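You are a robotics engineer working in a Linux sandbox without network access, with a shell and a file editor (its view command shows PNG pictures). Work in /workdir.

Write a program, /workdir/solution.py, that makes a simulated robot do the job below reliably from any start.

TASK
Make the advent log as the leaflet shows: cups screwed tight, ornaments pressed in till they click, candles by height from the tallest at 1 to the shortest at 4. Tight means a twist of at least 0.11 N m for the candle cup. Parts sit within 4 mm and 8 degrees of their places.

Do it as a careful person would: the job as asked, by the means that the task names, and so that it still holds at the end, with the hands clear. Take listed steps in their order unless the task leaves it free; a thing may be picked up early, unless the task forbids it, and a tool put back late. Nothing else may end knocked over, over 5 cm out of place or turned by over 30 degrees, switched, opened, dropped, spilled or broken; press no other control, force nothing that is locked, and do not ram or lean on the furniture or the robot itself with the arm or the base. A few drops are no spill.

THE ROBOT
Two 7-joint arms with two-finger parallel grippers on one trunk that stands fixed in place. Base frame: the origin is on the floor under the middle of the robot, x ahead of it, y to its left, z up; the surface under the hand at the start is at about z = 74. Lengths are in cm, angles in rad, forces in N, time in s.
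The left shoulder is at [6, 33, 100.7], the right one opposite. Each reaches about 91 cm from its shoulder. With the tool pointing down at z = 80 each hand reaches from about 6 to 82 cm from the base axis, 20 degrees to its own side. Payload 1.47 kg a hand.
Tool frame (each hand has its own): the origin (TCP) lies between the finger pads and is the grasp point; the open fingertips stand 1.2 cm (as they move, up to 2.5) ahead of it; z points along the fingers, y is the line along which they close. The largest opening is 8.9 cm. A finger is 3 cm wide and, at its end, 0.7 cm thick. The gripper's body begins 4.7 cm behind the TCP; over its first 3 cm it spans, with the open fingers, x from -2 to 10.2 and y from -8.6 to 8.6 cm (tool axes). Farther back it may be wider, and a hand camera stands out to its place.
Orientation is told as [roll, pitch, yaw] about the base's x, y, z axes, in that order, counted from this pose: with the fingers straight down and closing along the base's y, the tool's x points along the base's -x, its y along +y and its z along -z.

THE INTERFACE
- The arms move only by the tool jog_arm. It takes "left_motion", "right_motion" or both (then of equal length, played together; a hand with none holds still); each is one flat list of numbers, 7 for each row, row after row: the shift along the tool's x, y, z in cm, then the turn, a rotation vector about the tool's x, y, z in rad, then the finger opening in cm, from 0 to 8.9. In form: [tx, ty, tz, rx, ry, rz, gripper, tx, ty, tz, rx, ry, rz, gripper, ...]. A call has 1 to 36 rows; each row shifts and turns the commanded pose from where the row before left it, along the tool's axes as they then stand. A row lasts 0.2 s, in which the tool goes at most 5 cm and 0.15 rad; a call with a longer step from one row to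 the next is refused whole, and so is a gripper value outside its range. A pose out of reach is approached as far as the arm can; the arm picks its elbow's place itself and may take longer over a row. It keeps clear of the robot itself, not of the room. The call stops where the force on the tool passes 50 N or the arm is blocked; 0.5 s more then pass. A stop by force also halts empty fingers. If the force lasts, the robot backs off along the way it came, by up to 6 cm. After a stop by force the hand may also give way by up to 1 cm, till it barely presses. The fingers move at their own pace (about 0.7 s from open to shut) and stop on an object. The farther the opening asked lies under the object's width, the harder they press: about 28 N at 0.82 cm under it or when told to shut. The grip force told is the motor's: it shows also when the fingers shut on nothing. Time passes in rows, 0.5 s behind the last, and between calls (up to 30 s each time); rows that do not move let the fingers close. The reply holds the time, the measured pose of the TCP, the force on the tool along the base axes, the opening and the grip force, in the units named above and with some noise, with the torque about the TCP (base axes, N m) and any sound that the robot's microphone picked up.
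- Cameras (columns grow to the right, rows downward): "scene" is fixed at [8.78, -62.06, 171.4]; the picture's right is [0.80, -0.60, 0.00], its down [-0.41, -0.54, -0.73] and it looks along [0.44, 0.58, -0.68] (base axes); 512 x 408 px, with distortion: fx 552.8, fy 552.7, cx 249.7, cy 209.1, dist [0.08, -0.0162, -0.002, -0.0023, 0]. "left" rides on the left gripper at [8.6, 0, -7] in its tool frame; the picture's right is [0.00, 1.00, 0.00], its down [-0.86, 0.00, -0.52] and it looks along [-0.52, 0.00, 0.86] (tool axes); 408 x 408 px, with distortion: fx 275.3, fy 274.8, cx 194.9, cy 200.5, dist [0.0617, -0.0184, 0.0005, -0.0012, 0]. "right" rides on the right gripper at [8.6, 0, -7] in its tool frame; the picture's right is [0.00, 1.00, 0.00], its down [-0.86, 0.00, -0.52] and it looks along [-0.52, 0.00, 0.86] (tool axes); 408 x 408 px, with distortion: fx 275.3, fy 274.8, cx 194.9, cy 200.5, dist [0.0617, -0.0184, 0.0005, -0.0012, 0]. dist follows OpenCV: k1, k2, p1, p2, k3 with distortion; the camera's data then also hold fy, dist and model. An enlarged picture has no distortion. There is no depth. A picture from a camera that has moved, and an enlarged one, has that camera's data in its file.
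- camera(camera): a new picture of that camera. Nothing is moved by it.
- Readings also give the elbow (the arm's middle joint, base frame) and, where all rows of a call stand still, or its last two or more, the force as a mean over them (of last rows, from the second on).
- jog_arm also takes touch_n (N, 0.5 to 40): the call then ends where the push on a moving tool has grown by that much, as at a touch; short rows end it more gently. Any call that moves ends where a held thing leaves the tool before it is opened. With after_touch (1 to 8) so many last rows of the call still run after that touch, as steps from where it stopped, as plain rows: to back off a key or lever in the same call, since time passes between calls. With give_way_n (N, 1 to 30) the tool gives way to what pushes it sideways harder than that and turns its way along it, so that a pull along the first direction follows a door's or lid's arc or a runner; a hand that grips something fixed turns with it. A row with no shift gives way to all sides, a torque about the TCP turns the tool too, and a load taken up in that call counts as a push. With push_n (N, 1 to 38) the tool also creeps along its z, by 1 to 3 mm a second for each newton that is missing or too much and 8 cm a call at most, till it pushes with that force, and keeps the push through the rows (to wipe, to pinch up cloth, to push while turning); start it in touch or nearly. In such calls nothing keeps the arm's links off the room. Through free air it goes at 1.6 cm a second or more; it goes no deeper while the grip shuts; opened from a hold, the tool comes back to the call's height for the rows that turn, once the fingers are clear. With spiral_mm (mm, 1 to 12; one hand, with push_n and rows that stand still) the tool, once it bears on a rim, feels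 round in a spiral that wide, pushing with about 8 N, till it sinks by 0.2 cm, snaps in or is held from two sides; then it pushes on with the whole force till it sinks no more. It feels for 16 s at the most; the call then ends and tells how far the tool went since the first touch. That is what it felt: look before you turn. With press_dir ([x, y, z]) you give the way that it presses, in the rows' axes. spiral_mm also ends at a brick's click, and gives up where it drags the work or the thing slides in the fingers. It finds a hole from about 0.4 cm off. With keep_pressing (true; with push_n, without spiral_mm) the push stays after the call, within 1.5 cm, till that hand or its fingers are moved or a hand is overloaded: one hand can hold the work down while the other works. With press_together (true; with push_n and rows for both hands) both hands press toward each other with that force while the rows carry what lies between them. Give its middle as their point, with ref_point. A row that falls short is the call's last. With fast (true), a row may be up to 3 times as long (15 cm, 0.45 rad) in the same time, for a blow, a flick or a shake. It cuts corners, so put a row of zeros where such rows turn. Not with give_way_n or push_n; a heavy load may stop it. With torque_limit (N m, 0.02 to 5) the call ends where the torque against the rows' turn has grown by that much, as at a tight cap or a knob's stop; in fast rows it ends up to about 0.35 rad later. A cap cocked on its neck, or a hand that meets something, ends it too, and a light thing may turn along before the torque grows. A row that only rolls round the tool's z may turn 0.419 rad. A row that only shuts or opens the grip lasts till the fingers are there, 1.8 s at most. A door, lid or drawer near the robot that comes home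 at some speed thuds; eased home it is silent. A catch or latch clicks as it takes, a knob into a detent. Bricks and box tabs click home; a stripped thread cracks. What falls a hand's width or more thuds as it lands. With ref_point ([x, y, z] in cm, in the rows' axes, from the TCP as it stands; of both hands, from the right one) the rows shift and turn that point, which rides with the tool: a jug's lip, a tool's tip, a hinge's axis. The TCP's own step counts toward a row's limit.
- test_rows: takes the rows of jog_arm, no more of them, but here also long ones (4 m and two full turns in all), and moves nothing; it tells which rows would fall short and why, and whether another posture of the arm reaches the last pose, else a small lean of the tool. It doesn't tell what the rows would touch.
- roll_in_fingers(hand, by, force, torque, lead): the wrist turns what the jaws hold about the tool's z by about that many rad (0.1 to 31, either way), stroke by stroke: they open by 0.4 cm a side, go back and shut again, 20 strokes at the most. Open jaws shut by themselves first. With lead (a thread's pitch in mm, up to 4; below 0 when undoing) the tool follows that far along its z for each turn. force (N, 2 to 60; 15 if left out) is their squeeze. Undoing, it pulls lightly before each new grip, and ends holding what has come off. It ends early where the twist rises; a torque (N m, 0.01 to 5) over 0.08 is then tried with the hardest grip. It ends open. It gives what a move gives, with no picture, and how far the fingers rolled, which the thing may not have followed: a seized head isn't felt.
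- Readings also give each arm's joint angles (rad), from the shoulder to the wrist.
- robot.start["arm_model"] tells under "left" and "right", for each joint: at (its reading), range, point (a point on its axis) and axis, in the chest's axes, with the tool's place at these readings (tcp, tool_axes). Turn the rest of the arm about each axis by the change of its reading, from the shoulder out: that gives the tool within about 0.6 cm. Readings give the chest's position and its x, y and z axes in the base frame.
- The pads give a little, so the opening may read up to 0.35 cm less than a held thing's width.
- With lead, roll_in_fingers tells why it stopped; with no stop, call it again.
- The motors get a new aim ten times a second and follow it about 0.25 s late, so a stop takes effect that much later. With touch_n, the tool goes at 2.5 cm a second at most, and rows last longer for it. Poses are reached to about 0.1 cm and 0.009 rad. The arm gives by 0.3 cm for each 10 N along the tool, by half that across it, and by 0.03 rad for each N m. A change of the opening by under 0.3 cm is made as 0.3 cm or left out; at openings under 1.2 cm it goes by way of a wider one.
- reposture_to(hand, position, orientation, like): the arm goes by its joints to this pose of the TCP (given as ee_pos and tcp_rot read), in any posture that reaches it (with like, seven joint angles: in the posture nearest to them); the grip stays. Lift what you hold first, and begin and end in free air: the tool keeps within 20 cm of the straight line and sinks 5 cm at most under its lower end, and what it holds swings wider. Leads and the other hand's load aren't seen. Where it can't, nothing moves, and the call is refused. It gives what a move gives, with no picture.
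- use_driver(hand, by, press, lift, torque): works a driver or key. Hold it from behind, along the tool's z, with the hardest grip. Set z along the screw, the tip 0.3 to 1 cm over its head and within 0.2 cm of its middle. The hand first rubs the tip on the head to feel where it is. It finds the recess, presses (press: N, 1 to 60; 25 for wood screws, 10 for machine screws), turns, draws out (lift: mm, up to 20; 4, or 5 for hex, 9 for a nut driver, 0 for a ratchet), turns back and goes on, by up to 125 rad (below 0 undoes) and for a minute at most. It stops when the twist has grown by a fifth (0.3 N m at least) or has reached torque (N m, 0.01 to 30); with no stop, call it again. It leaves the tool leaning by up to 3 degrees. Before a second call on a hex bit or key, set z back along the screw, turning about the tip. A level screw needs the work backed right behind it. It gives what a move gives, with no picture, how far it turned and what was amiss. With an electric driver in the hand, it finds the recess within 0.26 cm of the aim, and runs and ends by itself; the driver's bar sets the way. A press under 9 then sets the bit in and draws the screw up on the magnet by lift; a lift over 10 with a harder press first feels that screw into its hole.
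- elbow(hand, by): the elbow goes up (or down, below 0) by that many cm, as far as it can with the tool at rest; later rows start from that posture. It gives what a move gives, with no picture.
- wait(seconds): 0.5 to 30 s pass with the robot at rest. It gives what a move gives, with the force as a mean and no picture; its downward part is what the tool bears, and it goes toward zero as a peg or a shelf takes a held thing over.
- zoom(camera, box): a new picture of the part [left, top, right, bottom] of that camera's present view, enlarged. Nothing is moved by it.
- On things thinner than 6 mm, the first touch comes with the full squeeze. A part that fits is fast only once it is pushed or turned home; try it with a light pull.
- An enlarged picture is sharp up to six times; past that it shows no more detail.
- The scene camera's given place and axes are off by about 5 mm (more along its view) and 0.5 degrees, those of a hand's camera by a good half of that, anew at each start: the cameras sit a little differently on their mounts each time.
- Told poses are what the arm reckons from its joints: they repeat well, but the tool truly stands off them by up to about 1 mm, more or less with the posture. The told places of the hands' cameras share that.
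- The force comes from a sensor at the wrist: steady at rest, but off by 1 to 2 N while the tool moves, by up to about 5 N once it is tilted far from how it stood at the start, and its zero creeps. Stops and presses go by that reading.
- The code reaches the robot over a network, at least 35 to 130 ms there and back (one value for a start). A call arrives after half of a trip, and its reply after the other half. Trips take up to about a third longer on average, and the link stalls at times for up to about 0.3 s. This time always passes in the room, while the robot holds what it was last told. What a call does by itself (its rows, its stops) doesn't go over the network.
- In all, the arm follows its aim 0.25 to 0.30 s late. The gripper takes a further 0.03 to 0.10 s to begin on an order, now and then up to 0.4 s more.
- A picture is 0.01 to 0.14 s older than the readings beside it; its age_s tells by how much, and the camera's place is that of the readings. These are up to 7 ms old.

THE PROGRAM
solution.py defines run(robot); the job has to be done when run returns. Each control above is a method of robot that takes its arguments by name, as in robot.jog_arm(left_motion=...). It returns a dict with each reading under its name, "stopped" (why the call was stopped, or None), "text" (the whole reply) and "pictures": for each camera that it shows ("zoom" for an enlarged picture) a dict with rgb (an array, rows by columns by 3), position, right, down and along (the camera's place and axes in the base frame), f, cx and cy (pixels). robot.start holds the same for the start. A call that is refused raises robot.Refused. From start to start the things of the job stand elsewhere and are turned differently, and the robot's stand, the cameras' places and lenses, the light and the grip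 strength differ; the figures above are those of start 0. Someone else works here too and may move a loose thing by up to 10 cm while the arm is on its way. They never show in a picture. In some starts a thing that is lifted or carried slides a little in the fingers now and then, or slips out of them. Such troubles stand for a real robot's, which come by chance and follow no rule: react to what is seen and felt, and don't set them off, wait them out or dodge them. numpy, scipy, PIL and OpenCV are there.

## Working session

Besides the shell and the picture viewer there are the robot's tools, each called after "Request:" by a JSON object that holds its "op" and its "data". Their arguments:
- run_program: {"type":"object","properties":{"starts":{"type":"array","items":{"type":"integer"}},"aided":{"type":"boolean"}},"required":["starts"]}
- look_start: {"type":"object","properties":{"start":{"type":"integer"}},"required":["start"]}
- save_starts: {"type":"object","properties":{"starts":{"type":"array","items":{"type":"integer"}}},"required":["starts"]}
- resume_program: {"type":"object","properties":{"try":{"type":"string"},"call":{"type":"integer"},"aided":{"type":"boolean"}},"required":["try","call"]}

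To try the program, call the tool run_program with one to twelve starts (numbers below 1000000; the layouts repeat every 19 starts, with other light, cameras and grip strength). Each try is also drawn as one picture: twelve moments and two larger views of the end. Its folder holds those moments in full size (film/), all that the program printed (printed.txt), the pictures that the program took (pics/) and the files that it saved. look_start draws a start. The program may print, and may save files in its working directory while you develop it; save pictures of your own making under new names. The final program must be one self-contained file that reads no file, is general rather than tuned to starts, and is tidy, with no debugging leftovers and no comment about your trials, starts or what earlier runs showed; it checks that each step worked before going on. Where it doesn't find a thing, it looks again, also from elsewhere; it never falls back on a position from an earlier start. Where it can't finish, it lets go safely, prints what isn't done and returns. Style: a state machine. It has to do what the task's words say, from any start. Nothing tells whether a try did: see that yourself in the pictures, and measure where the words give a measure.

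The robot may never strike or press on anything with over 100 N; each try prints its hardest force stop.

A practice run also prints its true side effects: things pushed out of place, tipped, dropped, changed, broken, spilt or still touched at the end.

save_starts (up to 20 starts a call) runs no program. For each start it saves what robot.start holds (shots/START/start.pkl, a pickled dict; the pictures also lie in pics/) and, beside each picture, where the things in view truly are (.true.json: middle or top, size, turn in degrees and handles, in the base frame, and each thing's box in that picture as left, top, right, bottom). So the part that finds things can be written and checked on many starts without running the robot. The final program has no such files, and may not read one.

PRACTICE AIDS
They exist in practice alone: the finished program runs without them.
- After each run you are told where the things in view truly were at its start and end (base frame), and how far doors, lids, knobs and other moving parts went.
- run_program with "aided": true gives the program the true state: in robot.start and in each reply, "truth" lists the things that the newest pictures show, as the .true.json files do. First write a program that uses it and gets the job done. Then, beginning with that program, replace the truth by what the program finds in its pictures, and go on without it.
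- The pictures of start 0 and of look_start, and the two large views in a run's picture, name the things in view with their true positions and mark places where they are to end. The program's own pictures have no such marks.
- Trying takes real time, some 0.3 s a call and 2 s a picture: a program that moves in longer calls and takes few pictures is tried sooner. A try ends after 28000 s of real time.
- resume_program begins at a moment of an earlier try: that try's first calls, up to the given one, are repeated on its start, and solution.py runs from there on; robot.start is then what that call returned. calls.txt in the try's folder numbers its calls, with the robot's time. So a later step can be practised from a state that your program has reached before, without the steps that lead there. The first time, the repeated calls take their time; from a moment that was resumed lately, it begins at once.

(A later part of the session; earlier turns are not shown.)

Request:
{"op": "run_program", "data": {"starts": [209,210,211,212,213,214,215,216,217,218,219,220], "aided": true}}

```text
start 209: the program ran to its end; ended at 1158 s after 782 calls; force stops 0; side effects: none; picture: runs/019_start209/film.png
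truly, at the start (base frame, cm): log slice middle [66.1, 6.5, 76.6], turned -88.0 degrees; tallest candle middle [71.6, 31.5, 80.6], turned 86.0 degrees; tall candle middle [71.2, 25.6, 79.4], turned 86.0 degrees; short candle middle [76.9, 33.9, 77.7], turned -1.0 degrees; shortest candle middle [65.1, 32.0, 76.9], turned 86.0 degrees; candle cup middle [57.9, 41.0, 77.0], turned 76.0 degrees; candle cup middle [58.6, 24.2, 77.0], turned -83.0 degrees; candle cup middle [72.7, -10.5, 77.0], turned 92.0 degrees; candle cup middle [76.2, -24.9, 77.0], turned -107.0 degrees; frosted cone middle [59.7, -11.0, 77.2], turned -88.0 degrees; frosted cone middle [66.6, -22.7, 77.2], turned -88.0 degrees; wooden toadstool middle [66.2, -10.7, 76.8], turned -88.0 degrees; wooden toadstool middle [60.2, -23.0, 76.8], turned -88.0 degrees; star pick middle [72.9, -16.5, 79.9], turned -88.0 degrees; two-hook tree half middle [70.3, -69.9, 85.0], turned -90.0 degrees; candle board middle [65.1, 32.0, 74.8], turned -94.0 degrees
truly, at the end (base frame, cm): log slice middle [65.9, 6.6, 76.6], turned -88.0 degrees; tallest candle middle [70.4, 11.5, 86.0], turned 66.0 degrees; tall candle middle [70.7, 2.1, 84.7], turned 70.0 degrees; short candle middle [61.3, 1.8, 83.5], turned -20.0 degrees; shortest candle middle [61.0, 11.2, 82.2], turned 68.0 degrees; candle cup middle [70.7, 2.1, 79.9], turned -126.0 degrees; candle cup middle [70.4, 11.5, 79.9], turned -85.0 degrees; candle cup middle [61.0, 11.2, 79.9], turned 129.0 degrees; candle cup middle [61.3, 1.8, 79.9], turned -76.0 degrees; frosted cone middle [58.1, 6.4, 80.2], turned -74.0 degrees; frosted cone middle [73.7, 6.9, 80.2], turned -106.0 degrees; wooden toadstool middle [66.1, -1.1, 79.8], turned -84.0 degrees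; wooden toadstool middle [65.6, 14.4, 79.8], turned -34.0 degrees; star pick middle [65.9, 6.6, 82.9], turned -88.0 degrees; candle board middle [65.1, 31.9, 74.8], turned -94.0 degrees
carry: the left arm was stopped on its way
The advent log is made.
t 1158 cpu 72

start 210: the program ran to its end; ended at 1178 s after 845 calls; force stops 0; side effects: none; picture: runs/019_start210/film.png
truly, at the start (base frame, cm): log slice middle [59.8, -7.0, 76.6], turned -90.0 degrees; tallest candle middle [69.2, 16.6, 80.6], turned 74.0 degrees; tall candle middle [67.5, 10.8, 79.4], turned 74.0 degrees; short candle middle [70.9, 22.3, 78.1], turned 74.0 degrees; shortest candle middle [63.0, 18.4, 76.9], turned 74.0 degrees; candle cup middle [61.8, 23.5, 77.0], turned -88.0 degrees; candle cup middle [47.9, 13.6, 75.4], turned -107.0 degrees; candle cup middle [71.2, -24.2, 75.4], turned -100.0 degrees; candle cup middle [68.6, -37.5, 77.0], turned 124.0 degrees; frosted cone middle [52.5, -20.2, 75.5], turned -41.0 degrees; frosted cone middle [59.0, -38.1, 77.2], turned -83.0 degrees; wooden toadstool middle [57.5, -26.2, 76.8], turned -83.0 degrees; wooden toadstool middle [52.6, -38.9, 76.8], turned -83.0 degrees; star pick middle [64.7, -31.4, 79.9], turned -83.0 degrees; candle board middle [63.0, 18.4, 74.8], turned -106.0 degrees; pick board middle [58.3, -32.2, 74.8], turned -83.0 degrees
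truly, at the end (base frame, cm): log slice middle [59.8, -7.0, 76.6], turned -90.0 degrees; tallest candle middle [64.5, -2.3, 86.0], turned 59.0 degrees; tall candle middle [64.5, -11.7, 84.7], turned 50.0 degrees; short candle middle [55.1, -11.7, 83.5], turned 34.0 degrees; shortest candle middle [55.1, -2.3, 82.2], turned 51.0 degrees; candle cup middle [55.1, -2.3, 79.9], turned -102.0 degrees; candle cup middle [64.5, -2.2, 79.9], turned 131.0 degrees; candle cup middle [55.1, -11.7, 79.9], turned -138.0 degrees; candle cup middle [64.5, -11.6, 79.9], turned 161.0 degrees; frosted cone middle [67.6, -6.9, 80.2], turned 74.0 degrees; frosted cone middle [52.0, -7.0, 80.2], turned -52.0 degrees; wooden toadstool middle [59.8, -14.8, 79.8], turned -70.0 degrees; wooden toadstool middle [59.7, 0.8, 79.8], turned -45.0 degrees; star pick middle [59.8, -7.0, 82.9], turned -88.0 degrees; pick board middle [58.3, -32.2, 74.8], turned -83.0 degrees; candle board middle [63.0, 18.4, 74.8], turned -106.0 degrees
The advent log is made.
t 1178 cpu 76

start 211: the program ran to its end; ended at 1197 s after 781 calls; force stops 0; side effects: none; picture: runs/019_start211/film.png
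truly, at the start (base frame, cm): log slice middle [62.4, 9.0, 76.6], turned -92.0 degrees; tallest candle middle [69.1, 33.0, 80.6], turned 73.0 degrees; tall candle middle [67.3, 27.3, 79.4], turned 73.0 degrees; short candle middle [70.9, 38.7, 78.1], turned 73.0 degrees; shortest candle middle [62.9, 35.0, 76.9], turned 73.0 degrees; candle cup middle [56.5, 38.7, 77.0], turned -42.0 degrees; candle cup middle [55.3, 28.5, 77.0], turned -120.0 degrees; candle cup middle [68.1, -7.0, 77.0], turned 151.0 degrees; candle cup middle [74.6, -24.4, 75.4], turned 76.0 degrees; frosted cone middle [52.8, -11.0, 77.2], turned -83.0 degrees; frosted cone middle [59.3, -25.7, 77.2], turned 111.0 degrees; wooden toadstool middle [59.2, -10.2, 76.8], turned -83.0 degrees; wooden toadstool middle [46.0, -23.4, 75.8], turned -178.0 degrees; star pick middle [66.4, -15.4, 79.9], turned -83.0 degrees; pick board middle [60.0, -16.2, 74.8], turned -83.0 degrees; candle board middle [62.9, 35.0, 74.8], turned -107.0 degrees
truly, at the end (base frame, cm): log slice middle [62.4, 9.0, 76.6], turned -92.0 degrees; tallest candle middle [67.3, 13.5, 86.0], turned 49.0 degrees; tall candle middle [66.9, 4.1, 84.7], turned 56.0 degrees; short candle middle [57.5, 4.5, 83.5], turned 35.0 degrees; shortest candle middle [57.9, 13.9, 82.2], turned 53.0 degrees; candle cup middle [67.2, 13.6, 79.9], turned -59.0 degrees; candle cup middle [66.9, 4.2, 79.9], turned -125.0 degrees; candle cup middle [57.5, 4.5, 79.9], turned 116.0 degrees; candle cup middle [57.9, 13.9, 79.9], turned 31.0 degrees; frosted cone middle [70.2, 8.7, 80.2], turned -52.0 degrees; frosted cone middle [54.6, 9.3, 80.2], turned 139.0 degrees; wooden toadstool middle [62.7, 16.8, 79.8], turned -61.0 degrees; wooden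 toadstool middle [62.1, 1.2, 79.8], turned -177.0 degrees; star pick middle [62.4, 9.0, 82.9], turned -92.0 degrees; candle board middle [62.9, 35.0, 74.8], turned -108.0 degrees; pick board middle [60.0, -16.2, 74.8], turned -83.0 degrees
The advent log is made.
t 1197 cpu 68

start 212: the program ran to its end; ended at 1331 s after 908 calls; force stops 0; side effects: none; picture: runs/019_start212/film.png
truly, at the start (base frame, cm): log slice middle [59.0, -5.8, 76.6], turned -91.0 degrees; tallest candle middle [67.3, 17.0, 80.6], turned 90.0 degrees; tall candle middle [67.3, 11.0, 79.4], turned 90.0 degrees; short candle middle [67.3, 23.0, 78.1], turned 90.0 degrees; shortest candle middle [60.8, 17.0, 76.9], turned 90.0 degrees; candle cup middle [57.1, 30.1, 75.4], turned 18.0 degrees; candle cup middle [51.9, 8.8, 77.0], turned 54.0 degrees; candle cup middle [64.0, -23.7, 77.0], turned 14.0 degrees; candle cup middle [68.3, -43.8, 75.4], turned 176.0 degrees; frosted cone middle [52.4, -26.0, 77.2], turned -84.0 degrees; frosted cone middle [52.5, -43.0, 75.4], turned -155.0 degrees; wooden toadstool middle [58.9, -25.3, 76.8], turned -84.0 degrees; wooden toadstool middle [43.9, -24.7, 76.3], turned -173.0 degrees; star pick middle [65.9, -30.6, 79.9], turned -84.0 degrees; candle board middle [60.8, 17.0, 74.8], turned -90.0 degrees; pick board middle [59.5, -31.3, 74.8], turned -84.0 degrees
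truly, at the end (base frame, cm): log slice middle [58.8, -5.8, 76.6], turned -92.0 degrees; tallest candle middle [63.7, -1.3, 86.0], turned 69.0 degrees; tall candle middle [63.3, -10.7, 84.7], turned 77.0 degrees; short candle middle [53.9, -10.3, 83.5], turned 60.0 degrees; shortest candle middle [54.3, -0.9, 82.2], turned 68.0 degrees; candle cup middle [63.7, -1.2, 79.9], turned 80.0 degrees; candle cup middle [54.3, -0.9, 79.9], turned 49.0 degrees; candle cup middle [63.3, -10.6, 79.9], turned 39.0 degrees; candle cup middle [53.9, -10.3, 79.9], turned 133.0 degrees; frosted cone middle [51.0, -5.5, 80.2], turned -64.0 degrees; frosted cone middle [66.6, -6.1, 80.2], turned 133.0 degrees; wooden toadstool middle [59.1, 2.0, 79.8], turned -62.0 degrees; wooden toadstool middle [58.5, -13.6, 79.8], turned 58.0 degrees; star pick middle [58.8, -5.8, 82.9], turned -91.0 degrees; pick board middle [59.5, -31.3, 74.8], turned -84.0 degrees; candle board middle [60.8, 17.0, 74.8], turned -90.0 degrees
The advent log is made.
t 1331 cpu 98

start 213: the program ran to its end; ended at 1212 s after 900 calls; force stops 0; side effects: none; picture: runs/019_start213/film.png
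truly, at the start (base frame, cm): log slice middle [62.3, 3.2, 76.6], turned -12.0 degrees; tallest candle middle [75.4, 29.9, 80.6], turned 92.0 degrees; tall candle middle [75.6, 23.9, 79.4], turned 92.0 degrees; short candle middle [75.3, 35.9, 78.1], turned 92.0 degrees; shortest candle middle [68.9, 29.7, 76.9], turned 92.0 degrees; candle cup middle [63.9, 33.5, 77.0], turned -23.0 degrees; candle cup middle [60.0, 25.1, 77.0], turned -143.0 degrees; candle cup middle [72.3, -15.0, 77.0], turned 90.0 degrees; candle cup middle [79.5, -28.6, 75.4], turned 84.0 degrees; frosted cone middle [59.3, -15.0, 77.2], turned -90.0 degrees; frosted cone middle [46.2, -19.6, 75.5], turned -80.0 degrees; wooden toadstool middle [65.8, -15.0, 76.8], turned -90.0 degrees; star pick middle [72.3, -21.0, 79.9], turned -90.0 degrees; two-hook tree half middle [70.3, -74.9, 85.0], turned -90.0 degrees; tree board middle [74.3, -75.5, 74.8], turned -90.0 degrees
truly, at the end (base frame, cm): log slice middle [62.3, 3.1, 76.6], turned -12.0 degrees; tallest candle middle [58.7, 8.7, 86.0], turned 77.0 degrees; tall candle middle [67.9, 6.7, 84.7], turned 78.0 degrees; short candle middle [65.9, -2.5, 83.5], turned 54.0 degrees; shortest candle middle [56.7, -0.5, 82.2], turned 61.0 degrees; candle cup middle [67.9, 6.7, 79.9], turned -28.0 degrees; candle cup middle [56.7, -0.5, 79.9], turned -159.0 degrees; candle cup middle [65.9, -2.5, 79.9], turned 118.0 degrees; candle cup middle [58.7, 8.7, 79.9], turned 157.0 degrees; frosted cone middle [64.0, 10.7, 80.2], turned -51.0 degrees; frosted cone middle [60.6, -4.5, 80.2], turned 132.0 degrees; wooden toadstool middle [69.9, 1.4, 79.8], turned -83.0 degrees; wooden toadstool middle [54.7, 4.8, 79.8], turned 10.0 degrees; star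 pick middle [62.3, 3.1, 82.9], turned -9.0 degrees; pick board middle [65.8, -21.0, 74.8], turned -90.0 degrees; candle board middle [69.0, 29.7, 74.8], turned -88.0 degrees
carry: the left arm was stopped on its way
The advent log is made.
t 1212 cpu 81

start 214: the program ran to its end; ended at 1059 s after 783 calls; force stops 0; side effects: none; picture: runs/019_start214/film.png
truly, at the start (base frame, cm): log slice middle [60.1, -0.8, 76.6], turned -95.0 degrees; tallest candle middle [67.3, 22.0, 80.6], turned 90.0 degrees; tall candle middle [67.3, 16.0, 79.4], turned 90.0 degrees; short candle middle [63.1, 32.1, 77.7], turned -97.0 degrees; shortest candle middle [60.8, 22.0, 76.9], turned 90.0 degrees; candle cup middle [56.2, 27.3, 77.0], turned -80.0 degrees; candle cup middle [56.8, 16.4, 77.0], turned 84.0 degrees; candle cup middle [74.1, -21.4, 75.4], turned 114.0 degrees; candle cup middle [67.3, -32.0, 77.0], turned 90.0 degrees; frosted cone middle [47.2, -21.2, 75.4], turned 149.0 degrees; frosted cone middle [75.1, -34.1, 75.5], turned -81.0 degrees; wooden toadstool middle [60.8, -20.0, 76.8], turned -90.0 degrees; wooden toadstool middle [54.3, -32.0, 76.8], turned -90.0 degrees; star pick middle [67.3, -26.0, 79.9], turned -90.0 degrees; candle board middle [60.8, 22.0, 74.8], turned -90.0 degrees; two-hook tree half middle [65.3, -80.0, 85.0], turned -90.0 degrees
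truly, at the end (base frame, cm): log slice middle [60.1, -0.9, 76.6], turned -95.0 degrees; tallest candle middle [65.1, 3.4, 86.0], turned 80.0 degrees; tall candle middle [64.3, -6.0, 84.7], turned 67.0 degrees; short candle middle [55.0, -5.1, 83.5], turned -129.0 degrees; shortest candle middle [55.8, 4.2, 82.2], turned 72.0 degrees; candle cup middle [65.2, 3.4, 79.9], turned -94.0 degrees; candle cup middle [55.8, 4.2, 79.9], turned 80.0 degrees; candle cup middle [54.9, -5.1, 79.9], turned 134.0 degrees; candle cup middle [64.3, -6.0, 79.9], turned 126.0 degrees; frosted cone middle [67.8, -1.6, 80.2], turned -125.0 degrees; frosted cone middle [52.3, -0.2, 80.2], turned 86.0 degrees; wooden toadstool middle [59.3, -8.6, 79.8], turned -76.0 degrees; wooden toadstool middle [60.8, 6.9, 79.8], turned -60.0 degrees; star pick middle [60.1, -0.9, 82.9], turned -97.0 degrees; pick board middle [60.8, -26.0, 74.8], turned -90.0 degrees; candle board middle [60.6, 22.0, 74.8], turned -91.0 degrees
The advent log is made.
t 1059 cpu 68

start 215: the program ran to its end; ended at 1439 s after 1055 calls; force stops 0; side effects: none; picture: runs/019_start215/film.png
truly, at the start (base frame, cm): log slice middle [64.0, -7.1, 76.6], turned 6.0 degrees; tallest candle middle [70.8, 19.1, 80.6], turned 97.0 degrees; tall candle middle [71.5, 13.1, 79.4], turned 97.0 degrees; short candle middle [77.0, 25.7, 77.7], turned 154.0 degrees; shortest candle middle [64.4, 18.3, 76.9], turned 97.0 degrees; candle cup middle [59.7, 25.9, 77.0], turned -179.0 degrees; candle cup middle [59.8, 13.1, 77.0], turned 146.0 degrees; candle cup middle [77.7, -25.3, 75.4], turned -117.0 degrees; candle cup middle [67.5, -30.8, 77.0], turned 80.0 degrees; frosted cone middle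 [78.2, -30.0, 75.5], turned 51.0 degrees; frosted cone middle [83.0, -43.2, 75.5], turned -71.0 degrees; wooden toadstool middle [65.8, -25.0, 76.8], turned -90.0 degrees; wooden toadstool middle [59.3, -37.0, 76.8], turned -90.0 degrees; star pick middle [72.3, -31.0, 79.9], turned -90.0 degrees; candle board middle [64.4, 18.3, 74.8], turned -83.0 degrees; pick board middle [65.8, -31.0, 74.8], turned -90.0 degrees
truly, at the end (base frame, cm): log slice middle [64.0, -7.1, 76.6], turned 6.0 degrees; tallest candle middle [58.8, -2.9, 86.0], turned 75.0 degrees; tall candle middle [68.2, -1.9, 84.7], turned 86.0 degrees; short candle middle [69.2, -11.2, 83.5], turned 140.0 degrees; shortest candle middle [59.8, -12.2, 82.2], turned 67.0 degrees; candle cup middle [69.1, -11.2, 79.9], turned -151.0 degrees; candle cup middle [58.8, -2.9, 79.9], turned 128.0 degrees; candle cup middle [68.2, -1.9, 79.9], turned -86.0 degrees; candle cup middle [59.8, -12.2, 79.9], turned 106.0 degrees; frosted cone middle [64.8, -14.8, 80.2], turned -40.0 degrees; frosted cone middle [63.2, 0.7, 80.2], turned 126.0 degrees; wooden toadstool middle [56.2, -7.9, 79.8], turned -70.0 degrees; wooden toadstool middle [71.7, -6.2, 79.8], turned -70.0 degrees; star pick middle [64.0, -7.1, 82.9], turned 7.0 degrees; pick board middle [65.8, -31.0, 74.8], turned -90.0 degrees; candle board middle [64.4, 18.3, 74.8], turned -83.0 degrees
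grasp: the cup was not caught well
nudge: no way to take the cone
The advent log is made.
t 1439 cpu 99

start 216: the program ran to its end; ended at 1388 s after 1065 calls; force stops 0; side effects: none; picture: runs/019_start216/film.png
truly, at the start (base frame, cm): log slice middle [52.7, 8.2, 76.6], turned 76.0 degrees; tallest candle middle [67.3, 32.0, 80.6], turned 90.0 degrees; tall candle middle [67.3, 26.0, 79.4], turned 90.0 degrees; short candle middle [71.0, 42.1, 77.7], turned -155.0 degrees; shortest candle middle [60.8, 32.0, 76.9], turned 90.0 degrees; candle cup middle [56.8, 44.8, 75.4], turned -15.0 degrees; candle cup middle [54.6, 29.5, 77.0], turned 50.0 degrees; candle cup middle [67.3, -10.0, 77.0], turned 90.0 degrees; candle cup middle [67.3, -22.0, 77.0], turned 90.0 degrees; frosted cone middle [77.8, -21.9, 75.4], turned 51.0 degrees; frosted cone middle [60.8, -22.0, 77.2], turned -90.0 degrees; wooden toadstool middle [60.8, -10.0, 76.8], turned -90.0 degrees; wooden toadstool middle [50.5, -16.3, 76.8], turned 145.0 degrees; star pick middle [67.3, -16.0, 79.9], turned -90.0 degrees; candle board middle [60.8, 32.0, 74.8], turned -90.0 degrees; pick board middle [60.8, -16.0, 74.8], turned -90.0 degrees
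truly, at the end (base frame, cm): log slice middle [52.6, 8.1, 76.6], turned 76.0 degrees; tallest candle middle [46.9, 4.8, 86.0], turned 52.0 degrees; tall candle middle [49.3, 13.9, 84.7], turned 75.0 degrees; short candle middle [58.3, 11.5, 83.5], turned 177.0 degrees; shortest candle middle [56.0, 2.4, 82.2], turned 63.0 degrees; candle cup middle [49.2, 13.9, 79.9], turned -103.0 degrees; candle cup middle [56.0, 2.4, 79.9], turned 25.0 degrees; candle cup middle [46.9, 4.8, 79.9], turned 124.0 degrees; candle cup middle [58.3, 11.5, 79.9], turned 124.0 degrees; frosted cone middle [45.1, 10.1, 80.2], turned -179.0 degrees; frosted cone middle [60.2, 6.2, 80.2], turned -58.0 degrees; wooden toadstool middle [50.7, 0.6, 79.8], turned -70.0 degrees; wooden toadstool middle [54.6, 15.7, 79.8], turned 163.0 degrees; star pick middle [52.6, 8.1, 82.9], turned -104.0 degrees; candle board middle [60.8, 32.0, 74.8], turned -90.0 degrees; pick board middle [60.8, -16.0, 74.8], turned -90.0 degrees
approach: no free way for the left arm
carry: no free way for the left arm
approach: no free way for the left arm
The advent log is made.
t 1388 cpu 107

start 217: the program ran to its end; ended at 1130 s after 806 calls; force stops 0; side effects: none; picture: runs/019_start217/film.png
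truly, at the start (base frame, cm): log slice middle [59.4, 2.6, 76.6], turned -94.0 degrees; tallest candle middle [74.8, 26.6, 80.6], turned 77.0 degrees; tall candle middle [73.4, 20.8, 79.4], turned 77.0 degrees; short candle middle [76.2, 32.4, 78.1], turned 77.0 degrees; candle cup middle [63.9, 20.6, 77.0], turned 106.0 degrees; candle cup middle [79.4, -19.5, 75.4], turned 62.0 degrees; candle cup middle [67.9, -22.1, 77.0], turned -58.0 degrees; frosted cone middle [59.3, -15.0, 77.2], turned -90.0 degrees; frosted cone middle [65.8, -27.0, 77.2], turned -90.0 degrees; wooden toadstool middle [65.8, -15.0, 76.8], turned -90.0 degrees; wooden toadstool middle [50.6, -17.9, 76.1], turned 166.0 degrees; star pick middle [72.3, -21.0, 79.9], turned -90.0 degrees; pick board middle [65.8, -21.0, 74.8], turned -90.0 degrees
truly, at the end (base frame, cm): log slice middle [59.3, 2.5, 76.6], turned -94.0 degrees; tallest candle middle [64.3, 6.9, 86.0], turned 61.0 degrees; tall candle middle [63.7, -2.5, 84.7], turned 51.0 degrees; short candle middle [54.3, -1.8, 83.5], turned 48.0 degrees; shortest candle middle [54.9, 7.5, 82.2], turned 57.0 degrees; candle cup middle [54.3, -1.8, 79.9], turned 130.0 degrees; candle cup middle [64.3, 6.9, 79.9], turned 106.0 degrees; candle cup middle [55.0, 7.5, 79.9], turned 57.0 degrees; candle cup middle [63.7, -2.5, 79.9], turned -32.0 degrees; frosted cone middle [51.5, 3.1, 80.2], turned -65.0 degrees; frosted cone middle [67.1, 2.0, 80.2], turned -65.0 degrees; wooden toadstool middle [58.8, -5.3, 79.8], turned -70.0 degrees; wooden toadstool middle [59.9, 10.3, 79.8], turned -19.0 degrees; star pick middle [59.3, 2.5, 82.9], turned -93.0 degrees; pick board middle [65.8, -21.0, 74.8], turned -90.0 degrees; candle board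 middle [68.5, 28.1, 74.8], turned -103.0 degrees
The advent log is made.
t 1130 cpu 68

start 218: the program ran to its end; ended at 1377 s after 921 calls; force stops 0; side effects: none; picture: runs/019_start218/film.png
truly, at the start (base frame, cm): log slice middle [65.3, 5.0, 76.6], turned -88.0 degrees; tallest candle middle [72.6, 27.6, 80.6], turned 88.0 degrees; tall candle middle [72.4, 21.6, 79.4], turned 88.0 degrees; short candle middle [72.8, 33.6, 78.1], turned 88.0 degrees; shortest candle middle [66.1, 27.8, 76.9], turned 88.0 degrees; candle cup middle [64.5, 34.5, 77.0], turned -47.0 degrees; candle cup middle [53.1, 26.2, 75.4], turned 60.0 degrees; candle cup middle [72.9, -14.5, 77.0], turned 85.0 degrees; candle cup middle [74.0, -28.9, 77.0], turned -80.0 degrees; frosted cone middle [67.2, -8.3, 75.6], turned 11.0 degrees; frosted cone middle [82.5, -22.8, 75.5], turned -9.0 degrees; wooden toadstool middle [54.4, -11.9, 75.7], turned 163.0 degrees; wooden toadstool middle [58.9, -25.3, 76.8], turned -95.0 degrees; star pick middle [72.4, -20.4, 79.9], turned -95.0 degrees; two-hook tree half middle [70.3, -74.9, 85.0], turned -90.0 degrees; candle board middle [66.1, 27.8, 74.8], turned -92.0 degrees
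truly, at the end (base frame, cm): log slice middle [65.0, 5.0, 76.6], turned -89.0 degrees; tallest candle middle [69.6, 9.8, 86.0], turned 80.0 degrees; tall candle middle [69.7, 0.4, 84.7], turned 73.0 degrees; short candle middle [60.3, 0.3, 83.5], turned 61.0 degrees; shortest candle middle [60.2, 9.6, 82.2], turned 75.0 degrees; candle cup middle [69.6, 9.8, 79.9], turned -63.0 degrees; candle cup middle [69.7, 0.4, 79.9], turned -91.0 degrees; candle cup middle [60.2, 9.6, 79.9], turned 114.0 degrees; candle cup middle [60.3, 0.2, 79.9], turned -42.0 degrees; frosted cone middle [57.2, 4.9, 80.2], turned -74.0 degrees; frosted cone middle [72.8, 5.1, 80.2], turned -121.0 degrees; wooden toadstool middle [65.1, -2.8, 79.8], turned -83.0 degrees; wooden toadstool middle [64.9, 12.8, 79.8], turned -17.0 degrees; star pick middle [65.0, 5.0, 82.9], turned -89.0 degrees; candle board middle [66.1, 27.8, 74.8], turned -92.0 degrees; pick board middle [65.7, -20.0, 74.8], turned -94.0 degrees
grasp: the cup was not caught well
The advent log is made.
t 1377 cpu 79

start 219: the program ran to its end; ended at 1297 s after 921 calls; force stops 0; side effects: none; picture: runs/019_start219/film.png
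truly, at the start (base frame, cm): log slice middle [63.5, 4.7, 76.6], turned -179.0 degrees; tallest candle middle [74.8, 26.8, 80.6], turned 87.0 degrees; tall candle middle [74.5, 20.8, 79.4], turned 87.0 degrees; short candle middle [75.1, 32.8, 78.1], turned 87.0 degrees; shortest candle middle [68.3, 27.1, 76.9], turned 87.0 degrees; candle cup middle [66.6, 36.1, 77.0], turned 45.0 degrees; candle cup middle [61.5, 24.5, 77.0], turned -104.0 degrees; candle cup middle [78.2, -21.5, 75.4], turned -78.0 degrees; candle cup middle [72.4, -30.3, 77.0], turned -78.0 degrees; frosted cone middle [58.6, -10.2, 75.5], turned 9.0 degrees; frosted cone middle [65.3, -28.5, 77.2], turned -83.0 degrees; wooden toadstool middle [63.9, -16.6, 76.8], turned -83.0 degrees; wooden toadstool middle [58.9, -29.3, 76.8], turned -83.0 degrees; star pick middle [68.1, -7.2, 75.7], turned 176.0 degrees; pick board middle [64.6, -22.6, 74.8], turned -83.0 degrees
truly, at the end (base frame, cm): log slice middle [63.5, 4.7, 76.6], turned -179.0 degrees; tallest candle middle [68.3, 0.1, 86.0], turned 64.0 degrees; tall candle middle [58.9, -0.1, 84.7], turned 64.0 degrees; short candle middle [58.7, 9.3, 83.5], turned 61.0 degrees; shortest candle middle [68.1, 9.5, 82.2], turned 69.0 degrees; candle cup middle [58.7, 9.3, 79.9], turned 28.0 degrees; candle cup middle [68.1, 9.5, 79.9], turned -105.0 degrees; candle cup middle [68.3, 0.1, 79.9], turned -32.0 degrees; candle cup middle [58.9, -0.1, 79.9], turned -42.0 degrees; frosted cone middle [63.3, 12.5, 80.2], turned 156.0 degrees; frosted cone middle [63.7, -3.1, 80.2], turned -64.0 degrees; wooden toadstool middle [55.7, 4.5, 79.8], turned -65.0 degrees; wooden toadstool middle [71.3, 4.9, 79.8], turned -16.0 degrees; star pick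 middle [63.5, 4.7, 82.9], turned -178.0 degrees; pick board middle [64.6, -22.6, 74.8], turned -83.0 degrees; candle board middle [68.3, 27.1, 74.8], turned -93.0 degrees
approach: the star is not where it was
choose: the star is not where it was
The advent log is made.
t 1297 cpu 79

start 220: the program ran to its end; ended at 1109 s after 756 calls; force stops 0; side effects: none; picture: runs/019_start220/film.png
truly, at the start (base frame, cm): log slice middle [59.4, 5.1, 76.6], turned -90.0 degrees; tallest candle middle [65.0, 29.0, 80.6], turned 97.0 degrees; tall candle middle [65.7, 23.0, 79.4], turned 97.0 degrees; short candle middle [64.4, 34.9, 78.1], turned 97.0 degrees; shortest candle middle [58.6, 28.2, 76.9], turned 97.0 degrees; candle cup middle [55.4, 33.5, 77.0], turned 115.0 degrees; candle cup middle [54.8, 25.8, 77.0], turned 105.0 degrees; candle cup middle [66.1, -16.8, 77.0], turned 91.0 degrees; candle cup middle [74.3, -27.8, 75.4], turned -77.0 degrees; frosted cone middle [53.1, -16.9, 77.2], turned -89.0 degrees; frosted cone middle [59.7, -28.8, 77.2], turned -89.0 degrees; wooden toadstool middle [59.6, -16.8, 76.8], turned -89.0 degrees; wooden toadstool middle [53.2, -28.9, 76.8], turned -89.0 degrees; star pick middle [67.0, -8.6, 74.7], turned -80.0 degrees; candle board middle [58.6, 28.2, 74.8], turned -83.0 degrees; pick board middle [59.7, -22.8, 74.8], turned -89.0 degrees
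truly, at the end (base frame, cm): log slice middle [59.3, 5.0, 76.6], turned -91.0 degrees; tallest candle middle [64.1, 9.6, 86.0], turned 73.0 degrees; tall candle middle [64.0, 0.2, 84.7], turned 70.0 degrees; short candle middle [54.6, 0.4, 83.5], turned 64.0 degrees; shortest candle middle [54.7, 9.8, 82.2], turned 71.0 degrees; candle cup middle [64.1, 9.6, 79.9], turned 104.0 degrees; candle cup middle [54.7, 9.8, 79.9], turned 90.0 degrees; candle cup middle [64.0, 0.2, 79.9], turned 113.0 degrees; candle cup middle [54.6, 0.4, 79.9], turned 72.0 degrees; frosted cone middle [51.5, 5.1, 80.2], turned -72.0 degrees; frosted cone middle [67.1, 4.9, 80.2], turned -93.0 degrees; wooden toadstool middle [59.2, -2.8, 79.8], turned -70.0 degrees; wooden toadstool middle [59.5, 12.8, 79.8], turned -28.0 degrees; star pick middle [59.3, 5.0, 82.9], turned -91.0 degrees; candle board middle [58.5, 28.2, 74.8], turned -84.0 degrees; pick board middle [59.6, -22.8, 74.8], turned -90.0 degrees
The advent log is made.
t 1108 cpu 66
```

```bash
cd /workdir && cp -r src /tmp/src_019 && cp -r src src_019_backup
ls runs/019_start209 | grep -v "^d[0-9]\|scene_\|survey_"; for s in 209 213; do echo == $s; grep -B7 -A14 "!!" runs/019_start$s/dbg.txt | cut -c1-230; done
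```

```text
calls.txt
dbg.txt
film
film.png
pics
printed.txt
solution.py
== 209
  confirm d13 cup moved [-0.02 -0.01  0.  ] c [57.86 41.03 77.  ] err [-0.04  0.03  0.  ] tilt 0.0 true 0 [8.52 8.6 ]
GRASP t=392 cpu=26
      #257 395 jog l {'touch_n': 6} [57.83, 41.06, 78.88] [  0.   7. 131.] F [0.3, -0.2, -0.3] Tz -0.03 w 4.42   
      #258 397 jog l  [57.84, 41.06, 78.9] [  0.   7. 131.] F [0.3, 0.0, -0.1] Tz -0.04 w 2.88   
      #259 398 jog l {'touch_n': 12} [57.82, 41.13, 81.3] [  0.   7. 131.] F [0.3, 0.0, -0.9] Tz -0.04 w 2.88   
CARRY t=398 cpu=26
      #260 400 rep l  [57.82, 41.22, 96.26] [  0.   8. 131.] F [0.2, 0.0, -0.2] Tz -0.02 w 0.0 ('q', array([-0.24,  0.14,  0.04,  1.9 ,  0.13,  1.04, -1.11])) stopped (left): the held thing left the tool ['heard: thud']
  !! carry Trouble('the left arm was stopped on its way')
RECOVER t=400 cpu=26
SURVEY t=400 cpu=26
      #261 401 rep r  [36.05, -32.94, 105.42] [ -0. -24.  20.] F [0.0, 0.4, -0.3] Tz -0.01 w 4.35 ('q', array([-0.16, -0.96,  0.03,  2.65,  0.24,  1.1 ,  2.58]))  
      #262 406 rep l  [49.03, 26.78, 103.55] [  0.   3. -30.] F [0.5, 0.2, -0.1] Tz 0.01 w 0.0 ('q', array([ 0.12, -0.1 ,  0.04,  1.95, -0.02,  1.35,  2.78]))  
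      #263 407 jog l  [49.04, 26.76, 103.56] [  0.   3. -30.] F [0.3, 0.0, -0.3] Tz 0.0 w 8.9   
      #269 410 rep l  [61.8, 27.07, 103.07] [   0.   11. -115.] F [0.5, -0.2, -0.3] Tz 0.01 w 8.9 ('q', array([ 0.18,  0.24,  0.  ,  1.58, -0.2 ,  1.28,  1.37]))  
      #275 412 rep l  [63.26, 20.26, 99.51] [ -0.  13. 170.] F [0.3, 0.2, -0.2] Tz -0.04 w 8.9 ('q', array([ 0.14,  0.21,  0.09,  1.77, -0.04,  0.93,  0.07]))  
      #281 416 rep l  [36.0, 32.92, 105.4] [  0. -24. -20.] F [0.4, -0.2, -0.2] Tz -0.05 w 8.9 ('q', array([-0.16, -0.96,  0.03,  2.65,  0.24,  1.1 ,  2.58]))  
      #282 419 rep r  [48.95, -26.79, 103.63] [ 0.  3. 30.] F [-0.1, 0.3, -0.1] Tz 0.0 w 4.35 ('q', array([ 0.12, -0.11,  0.03,  1.95, -0.02,  1.35,  2.78]))  
      #283 421 jog r  [49.07, -26.76, 103.6] [ 0.  3. 30.] F [-0.2, 0.2, 0.0] Tz 0.0 w 8.9   
      #289 424 rep r  [61.81, -26.94, 103.05] [  0.  11. 115.] F [-0.2, 0.2, -0.2] Tz 0.01 w 8.9 ('q', array([ 0.19,  0.24, -0.01,  1.58, -0.19,  1.28,  1.37]))  
      #295 426 rep r  [63.28, -20.27, 99.45] [  -0.   13. -170.] F [0.0, 0.4, -0.1] Tz 0.0 w 8.9 ('q', array([ 0.17,  0.21,  0.06,  1.77, -0.03,  0.93,  0.07]))  
      #301 428 rep l  [36.01, 32.93, 105.37] [  0. -24. -20.] F [0.2, -0.3, 0.0] Tz -0.05 w 8.9 ('q', array([-0.16, -0.96,  0.03,  2.65,  0.24,  1.1 ,  2.58]))  
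      #302 432 rep r  [60.38, -1.39, 100.91] [ 0. -9. 55.] F [0.2, 0.3, -0.1] Tz -0.01 w 8.9 ('q', array([ 0.53,  0.43, -0.03,  1.4 ,  0.09,  1.19,  2.65]))  
== 213
GRASP t=178 cpu=20
      #129 182 jog l {'touch_n': 6} [63.97, 33.62, 78.82] [ -0.   0. -87.] F [-0.1, -0.2, -0.2] Tz 0.01 w 4.44   
      #130 183 jog l  [64.01, 33.58, 78.84] [ -0.   0. -87.] F [0.0, -0.3, 0.0] Tz 0.01 w 2.89   
      #131 185 jog l {'touch_n': 12} [64.01, 33.55, 81.24] [ -0.   0. -87.] F [0.1, -0.1, -0.7] Tz 0.0 w 2.89   
CARRY t=185 cpu=20
      #132 186 rep l  [63.98, 33.53, 84.11] [ -0.   0. -87.] F [0.3, -0.5, -0.1] Tz 0.0 w 2.92 ('q', array([ 0.  ,  0.5 , -0.01,  1.74,  0.01,  0.91,  1.61]))  
      #133 186 rep l  [64.0, 33.64, 84.18] [ -0.   0. -87.] F [0.1, 0.2, 0.4] Tz 0.01 w 0.0 ('q', array([ 0.  ,  0.5 , -0.02,  1.73,  0.01,  0.91,  1.61])) stopped (left): the held thing left the tool 
  !! carry Trouble('the left arm was stopped on its way')
RECOVER t=186 cpu=20
SURVEY t=186 cpu=20
      #134 187 rep r  [36.04, -32.95, 105.42] [  0. -24.  20.] F [0.6, -0.4, -0.2] Tz 0.01 w 8.88 ('q', array([-0.17, -0.96,  0.02,  2.65,  0.25,  1.1 ,  2.57]))  
      #135 189 rep l  [49.05, 26.73, 103.53] [  0.   3. -30.] F [0.4, 0.1, -0.3] Tz 0.01 w 0.0 ('q', array([ 0.21, -0.1 , -0.05,  1.95, -0.03,  1.35,  2.78]))  
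      #136 190 jog l  [49.02, 26.73, 103.53] [  0.   3. -30.] F [0.2, -0.3, -0.2] Tz 0.0 w 8.88   
      #142 193 rep l  [61.76, 26.95, 102.95] [  -0.   11. -115.] F [-0.1, 0.1, -0.1] Tz 0.01 w 8.88 ('q', array([ 0.19,  0.24, -0.01,  1.58, -0.2 ,  1.28,  1.37]))  
      #148 196 rep l  [63.34, 20.24, 99.38] [ -0.  13. 170.] F [0.3, -0.1, -0.3] Tz 0.01 w 8.88 ('q', array([ 0.17,  0.21,  0.06,  1.77, -0.04,  0.93,  0.07]))  
      #154 200 rep l  [36.09, 32.91, 105.36] [ -0. -24. -20.] F [0.3, -0.3, -0.3] Tz 0.02 w 8.88 ('q', array([-0.16, -0.96,  0.02,  2.65,  0.24,  1.09,  2.58]))  
      #155 202 rep r  [49.02, -26.83, 103.59] [ 0.  3. 30.] F [-0.2, -0.3, -0.1] Tz -0.01 w 8.88 ('q', array([ 0.12, -0.11,  0.03,  1.95, -0.02,  1.35,  2.77]))  
      #161 205 rep r  [61.77, -27.06, 103.1] [  0.  11. 115.] F [0.0, 0.0, -0.1] Tz -0.02 w 8.88 ('q', array([ 0.13,  0.24,  0.07,  1.58, -0.22,  1.29,  1.38]))  
      #167 208 rep r  [63.36, -20.24, 99.45] [   0.   13. -170.] F [-0.1, -0.1, 0.0] Tz -0.02 w 8.88 ('q', array([ 0.2 ,  0.21,  0.03,  1.77, -0.02,  0.93,  0.06]))  
      #173 210 rep l  [36.08, 32.9, 105.33] [ -0. -24. -20.] F [0.1, -0.3, -0.4] Tz 0.03 w 8.88 ('q', array([-0.16, -0.96,  0.02,  2.65,  0.24,  1.09,  2.58]))  
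      #174 214 rep r  [56.7, -4.78, 100.77] [ 0. -9. 55.] F [-0.5, 0.1, -0.7] Tz -0.02 w 8.88 ('q', array([ 0.55,  0.25, -0.07,  1.65,  0.1 ,  1.11,  2.62]))  
      #176 216 rep r  [63.9, -2.54, 102.49] [  0.   3. 125.] F [0.4, -0.2, -0.6] Tz -0.03 w 8.88 ('q', array([ 0.48,  0.73,  0.06,  0.83, -0.09,  1.58,  1.48]))  
```

View /workdir/runs/019_start209/film.png

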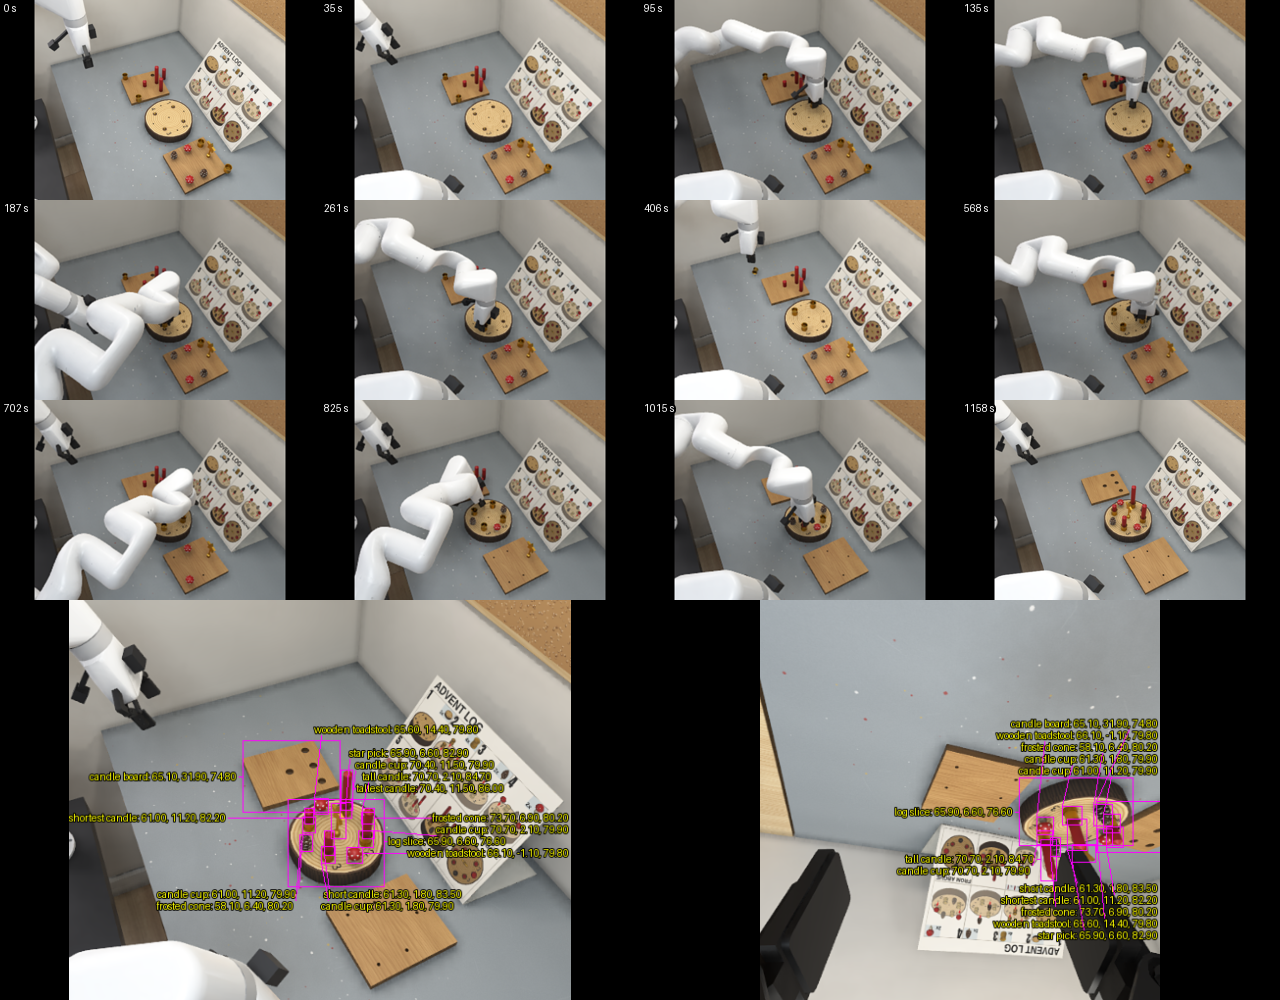

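```bash
cd /workdir && for s in 215 218; do echo == $s; grep -B16 -A3 "!! grasp" runs/019_start$s/dbg.txt | cut -c1-200 | grep -v " rep "; done; echo == 219;  grep -n "star" runs/019_start219/dbg.txt | cut -c1-200
```

```text
== 215
      #345 493 jog r  [68.17, -1.93, 82.42] [ 0. -0.  7.] F [-0.7, -0.2, -0.2] Tz 0.01 w 2.84   
      #346 498 jog r {'torque_limit': 0.155} [68.17, -1.93, 82.42] [  0.  -0. -11.] F [-0.3, 0.3, -0.1] Tz -0.12 w 2.84  stopped in row 9 (right): TORQUE 
      #347 499 jog r  [68.17, -1.93, 82.42] [  0.  -0. -11.] F [-0.5, 0.4, 0.1] Tz -0.13 w 2.84   
      #348 500 jog r  [68.17, -1.93, 82.42] [  0.  -0. -11.] F [-0.5, 0.4, -0.2] Tz 0.0 w 4.03   
      #349 500 jog r  [68.17, -1.93, 82.42] [  0.  -0. -11.] F [-0.3, 0.3, -0.1] Tz 0.0 w 4.03   
      #350 502 jog r  [68.18, -1.9, 86.41] [  0.  -0. -11.] F [-0.7, 0.1, -0.4] Tz 0.01 w 4.03   
CHOOSE t=502 cpu=25
  PLAN cup [60. 26. 77.] 0 left -> SLOT [ 69.1 -11.3  78.8] lean 22 w 2.9 hold [0.49 0.   3.91] cost 2.0 = 1.2 0.2 0.5
APPROACH t=502 cpu=26
      #352 511 jog l  [36.06, 32.85, 105.41] [  0. -24. -20.] F [-0.3, 0.6, -0.4] Tz -0.01 w 4.36   
  confirm d14 cup moved [-0.   -0.06  0.  ] c [59.74 25.83 77.  ] err [ 0.04 -0.07  0.  ] tilt 0.0 true 0 [8.45 9.18]
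GRASP t=516 cpu=26
      #355 520 jog l {'touch_n': 6} [59.55, 25.49, 79.51] [ -0. -22.  61.] F [-0.4, 0.5, 0.0] Tz -0.02 w 4.36   
      #356 521 jog l  [59.53, 25.48, 79.5] [ -0. -22.  61.] F [-0.3, 0.5, 0.1] Tz -0.01 w 0.0   
  !! grasp Trouble('the cup was not caught well')
RECOVER t=521 cpu=26
      #357 522 jog l  [59.53, 25.48, 79.5] [ -0. -22.  61.] F [-0.4, 0.6, 0.1] Tz -0.02 w 0.0   
      #358 524 jog l  [58.25, 23.14, 86.02] [ -0. -22.  61.] F [-0.3, 0.6, -0.8] Tz -0.02 w 0.0   
== 218
      #131 226 jog l {'torque_limit': 0.155} [69.63, 0.19, 82.31] [  -0.   10. -136.] F [-1.0, 0.7, 0.0] Tz -0.17 w 2.84  stopped in row 6 (left): TORQUE 
      #132 227 jog l  [69.63, 0.19, 82.31] [  -0.   10. -135.] F [-0.8, 0.8, -0.2] Tz -0.21 w 2.84   
      #133 228 jog l  [69.63, 0.18, 82.32] [  -0.   10. -135.] F [0.0, -0.1, -0.3] Tz 0.0 w 4.03   
      #134 229 jog l  [69.63, 0.19, 82.31] [  -0.   10. -135.] F [-0.2, -0.2, -0.1] Tz -0.01 w 4.03   
      #135 230 jog l  [69.15, -0.34, 86.22] [  -0.   10. -135.] F [-0.4, 0.0, -0.5] Tz -0.02 w 4.03   
CHOOSE t=230 cpu=16
  PLAN cup [65. 35. 77.] 0 left -> SLOT [70.   9.8 78.8] lean 0 w 2.9 hold [0.  0.  3.3] cost 0.5 = 0.5 0.0 0.0
APPROACH t=230 cpu=18
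      #137 234 jog l  [69.17, -0.33, 86.27] [  -0.   10. -135.] F [-0.1, -0.1, -0.3] Tz -0.01 w 4.45   
  confirm d6 cup moved [-0.04  0.    0.  ] c [64.49 34.51 77.  ] err [-0.01  0.01  0.  ] tilt 0.0 true 0 [8.96 8.99]
GRASP t=241 cpu=18
      #141 245 jog l {'touch_n': 6} [64.56, 34.52, 78.83] [-0. -0. 38.] F [-0.1, 0.3, -0.1] Tz 0.0 w 4.45   
      #142 246 jog l  [64.56, 34.52, 78.86] [-0. -0. 38.] F [-0.2, 0.4, -0.1] Tz -0.01 w 0.0   
  !! grasp Trouble('the cup was not caught well')
RECOVER t=246 cpu=18
      #143 247 jog l  [64.56, 34.52, 78.85] [-0. -0. 38.] F [0.0, 0.4, -0.1] Tz -0.01 w 0.0   
      #144 249 jog l  [64.48, 34.5, 85.93] [-0. -0. 38.] F [0.0, 0.4, -0.2] Tz -0.01 w 0.0   
== 219
26:    star [69.98 -5.02 76.28] 78
587:  examine d37 star c [68.14 -7.05 75.67] err [ 0.04  0.15 -0.03] tilt 78.1 true 78 [23.99 25.01]
588:  PLAN star [70. -5. 76.] 78 right -> lie [ 38.4 -23.9  74.5] lean 75 w 1.55 hold [2.08 0.   2.26] cost 7.4 = 6.2 0.5 0.7
594:  confirm d38 star NONE [4.4  8.74]
595:  !! approach Trouble('the star is not where it was')
627:    star [69.96 -4.98 76.25] 78
632:  examine d39 star c [68.15 -7.03 75.67] err [ 0.05  0.17 -0.03] tilt 78.1 true 78 [22.15 23.13]
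633:  PLAN star [70. -5. 76.] 78 right -> lie [ 38.4 -24.   74.5] lean 83 w 0.55 hold [2.02 0.   4.35] cost 7.4 = 5.7 1.1 0.6
637:  confirm d40 star moved [-0.01 -0.   -0.  ] c [68.15 -7.04 75.68] err [ 0.05  0.16 -0.02] tilt 78.1 true 78 [10.21 10.79]
657:  !! choose Trouble('the star is not where it was')
688:    star [ 42.51 -16.88  74.6 ] 92
693:  examine d41 star c [ 41.12 -19.42  74.64] err [ 0.02  0.08 -0.06] tilt 92.9 true 93 [25.47 26.39]
694:  PLAN star [ 42. -17.  74.] 93 right -> SLOT [63.5  4.8 77.9] lean 83 w 4.87 hold [2.29 0.   8.7 ] cost 10.9 = 6.5 1.3 2.8
699:  confirm d42 star moved [-0.02 -0.01 -0.08] c [ 41.1  -19.42  74.62] err [-0.    0.08 -0.08] tilt 92.2 true 93 [12.16 12.82]
711:  inhand d43 star foot moved [-0.03 -0.1  -0.11] axis [ 0.18 -0.04] yaw -0.5 c [63.45  4.78 85.67] err [ 0.05  0.08 -0.03] tilt 0.2 true 0 [37.39 39.07]
720:  confirm d44 star moved [ 0.04  0.06 -0.  ] c [63.48  4.86 82.94] err [-0.02  0.16 -0.06] tilt 0.0 true 0 [12.02 12.69]
727:  confirm d45 star moved [ 0.01 -0.05 -0.  ] c [63.49  4.81 82.94] err [-0.01  0.11 -0.06] tilt 0.0 true 0 [8.13 8.24]
955:  confirm d69 star moved [-0.01 -0.05  0.  ] c [63.48  4.77 82.85] err [-0.02  0.07 -0.05] tilt 0.0 true 0 [39.3  41.32]
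```

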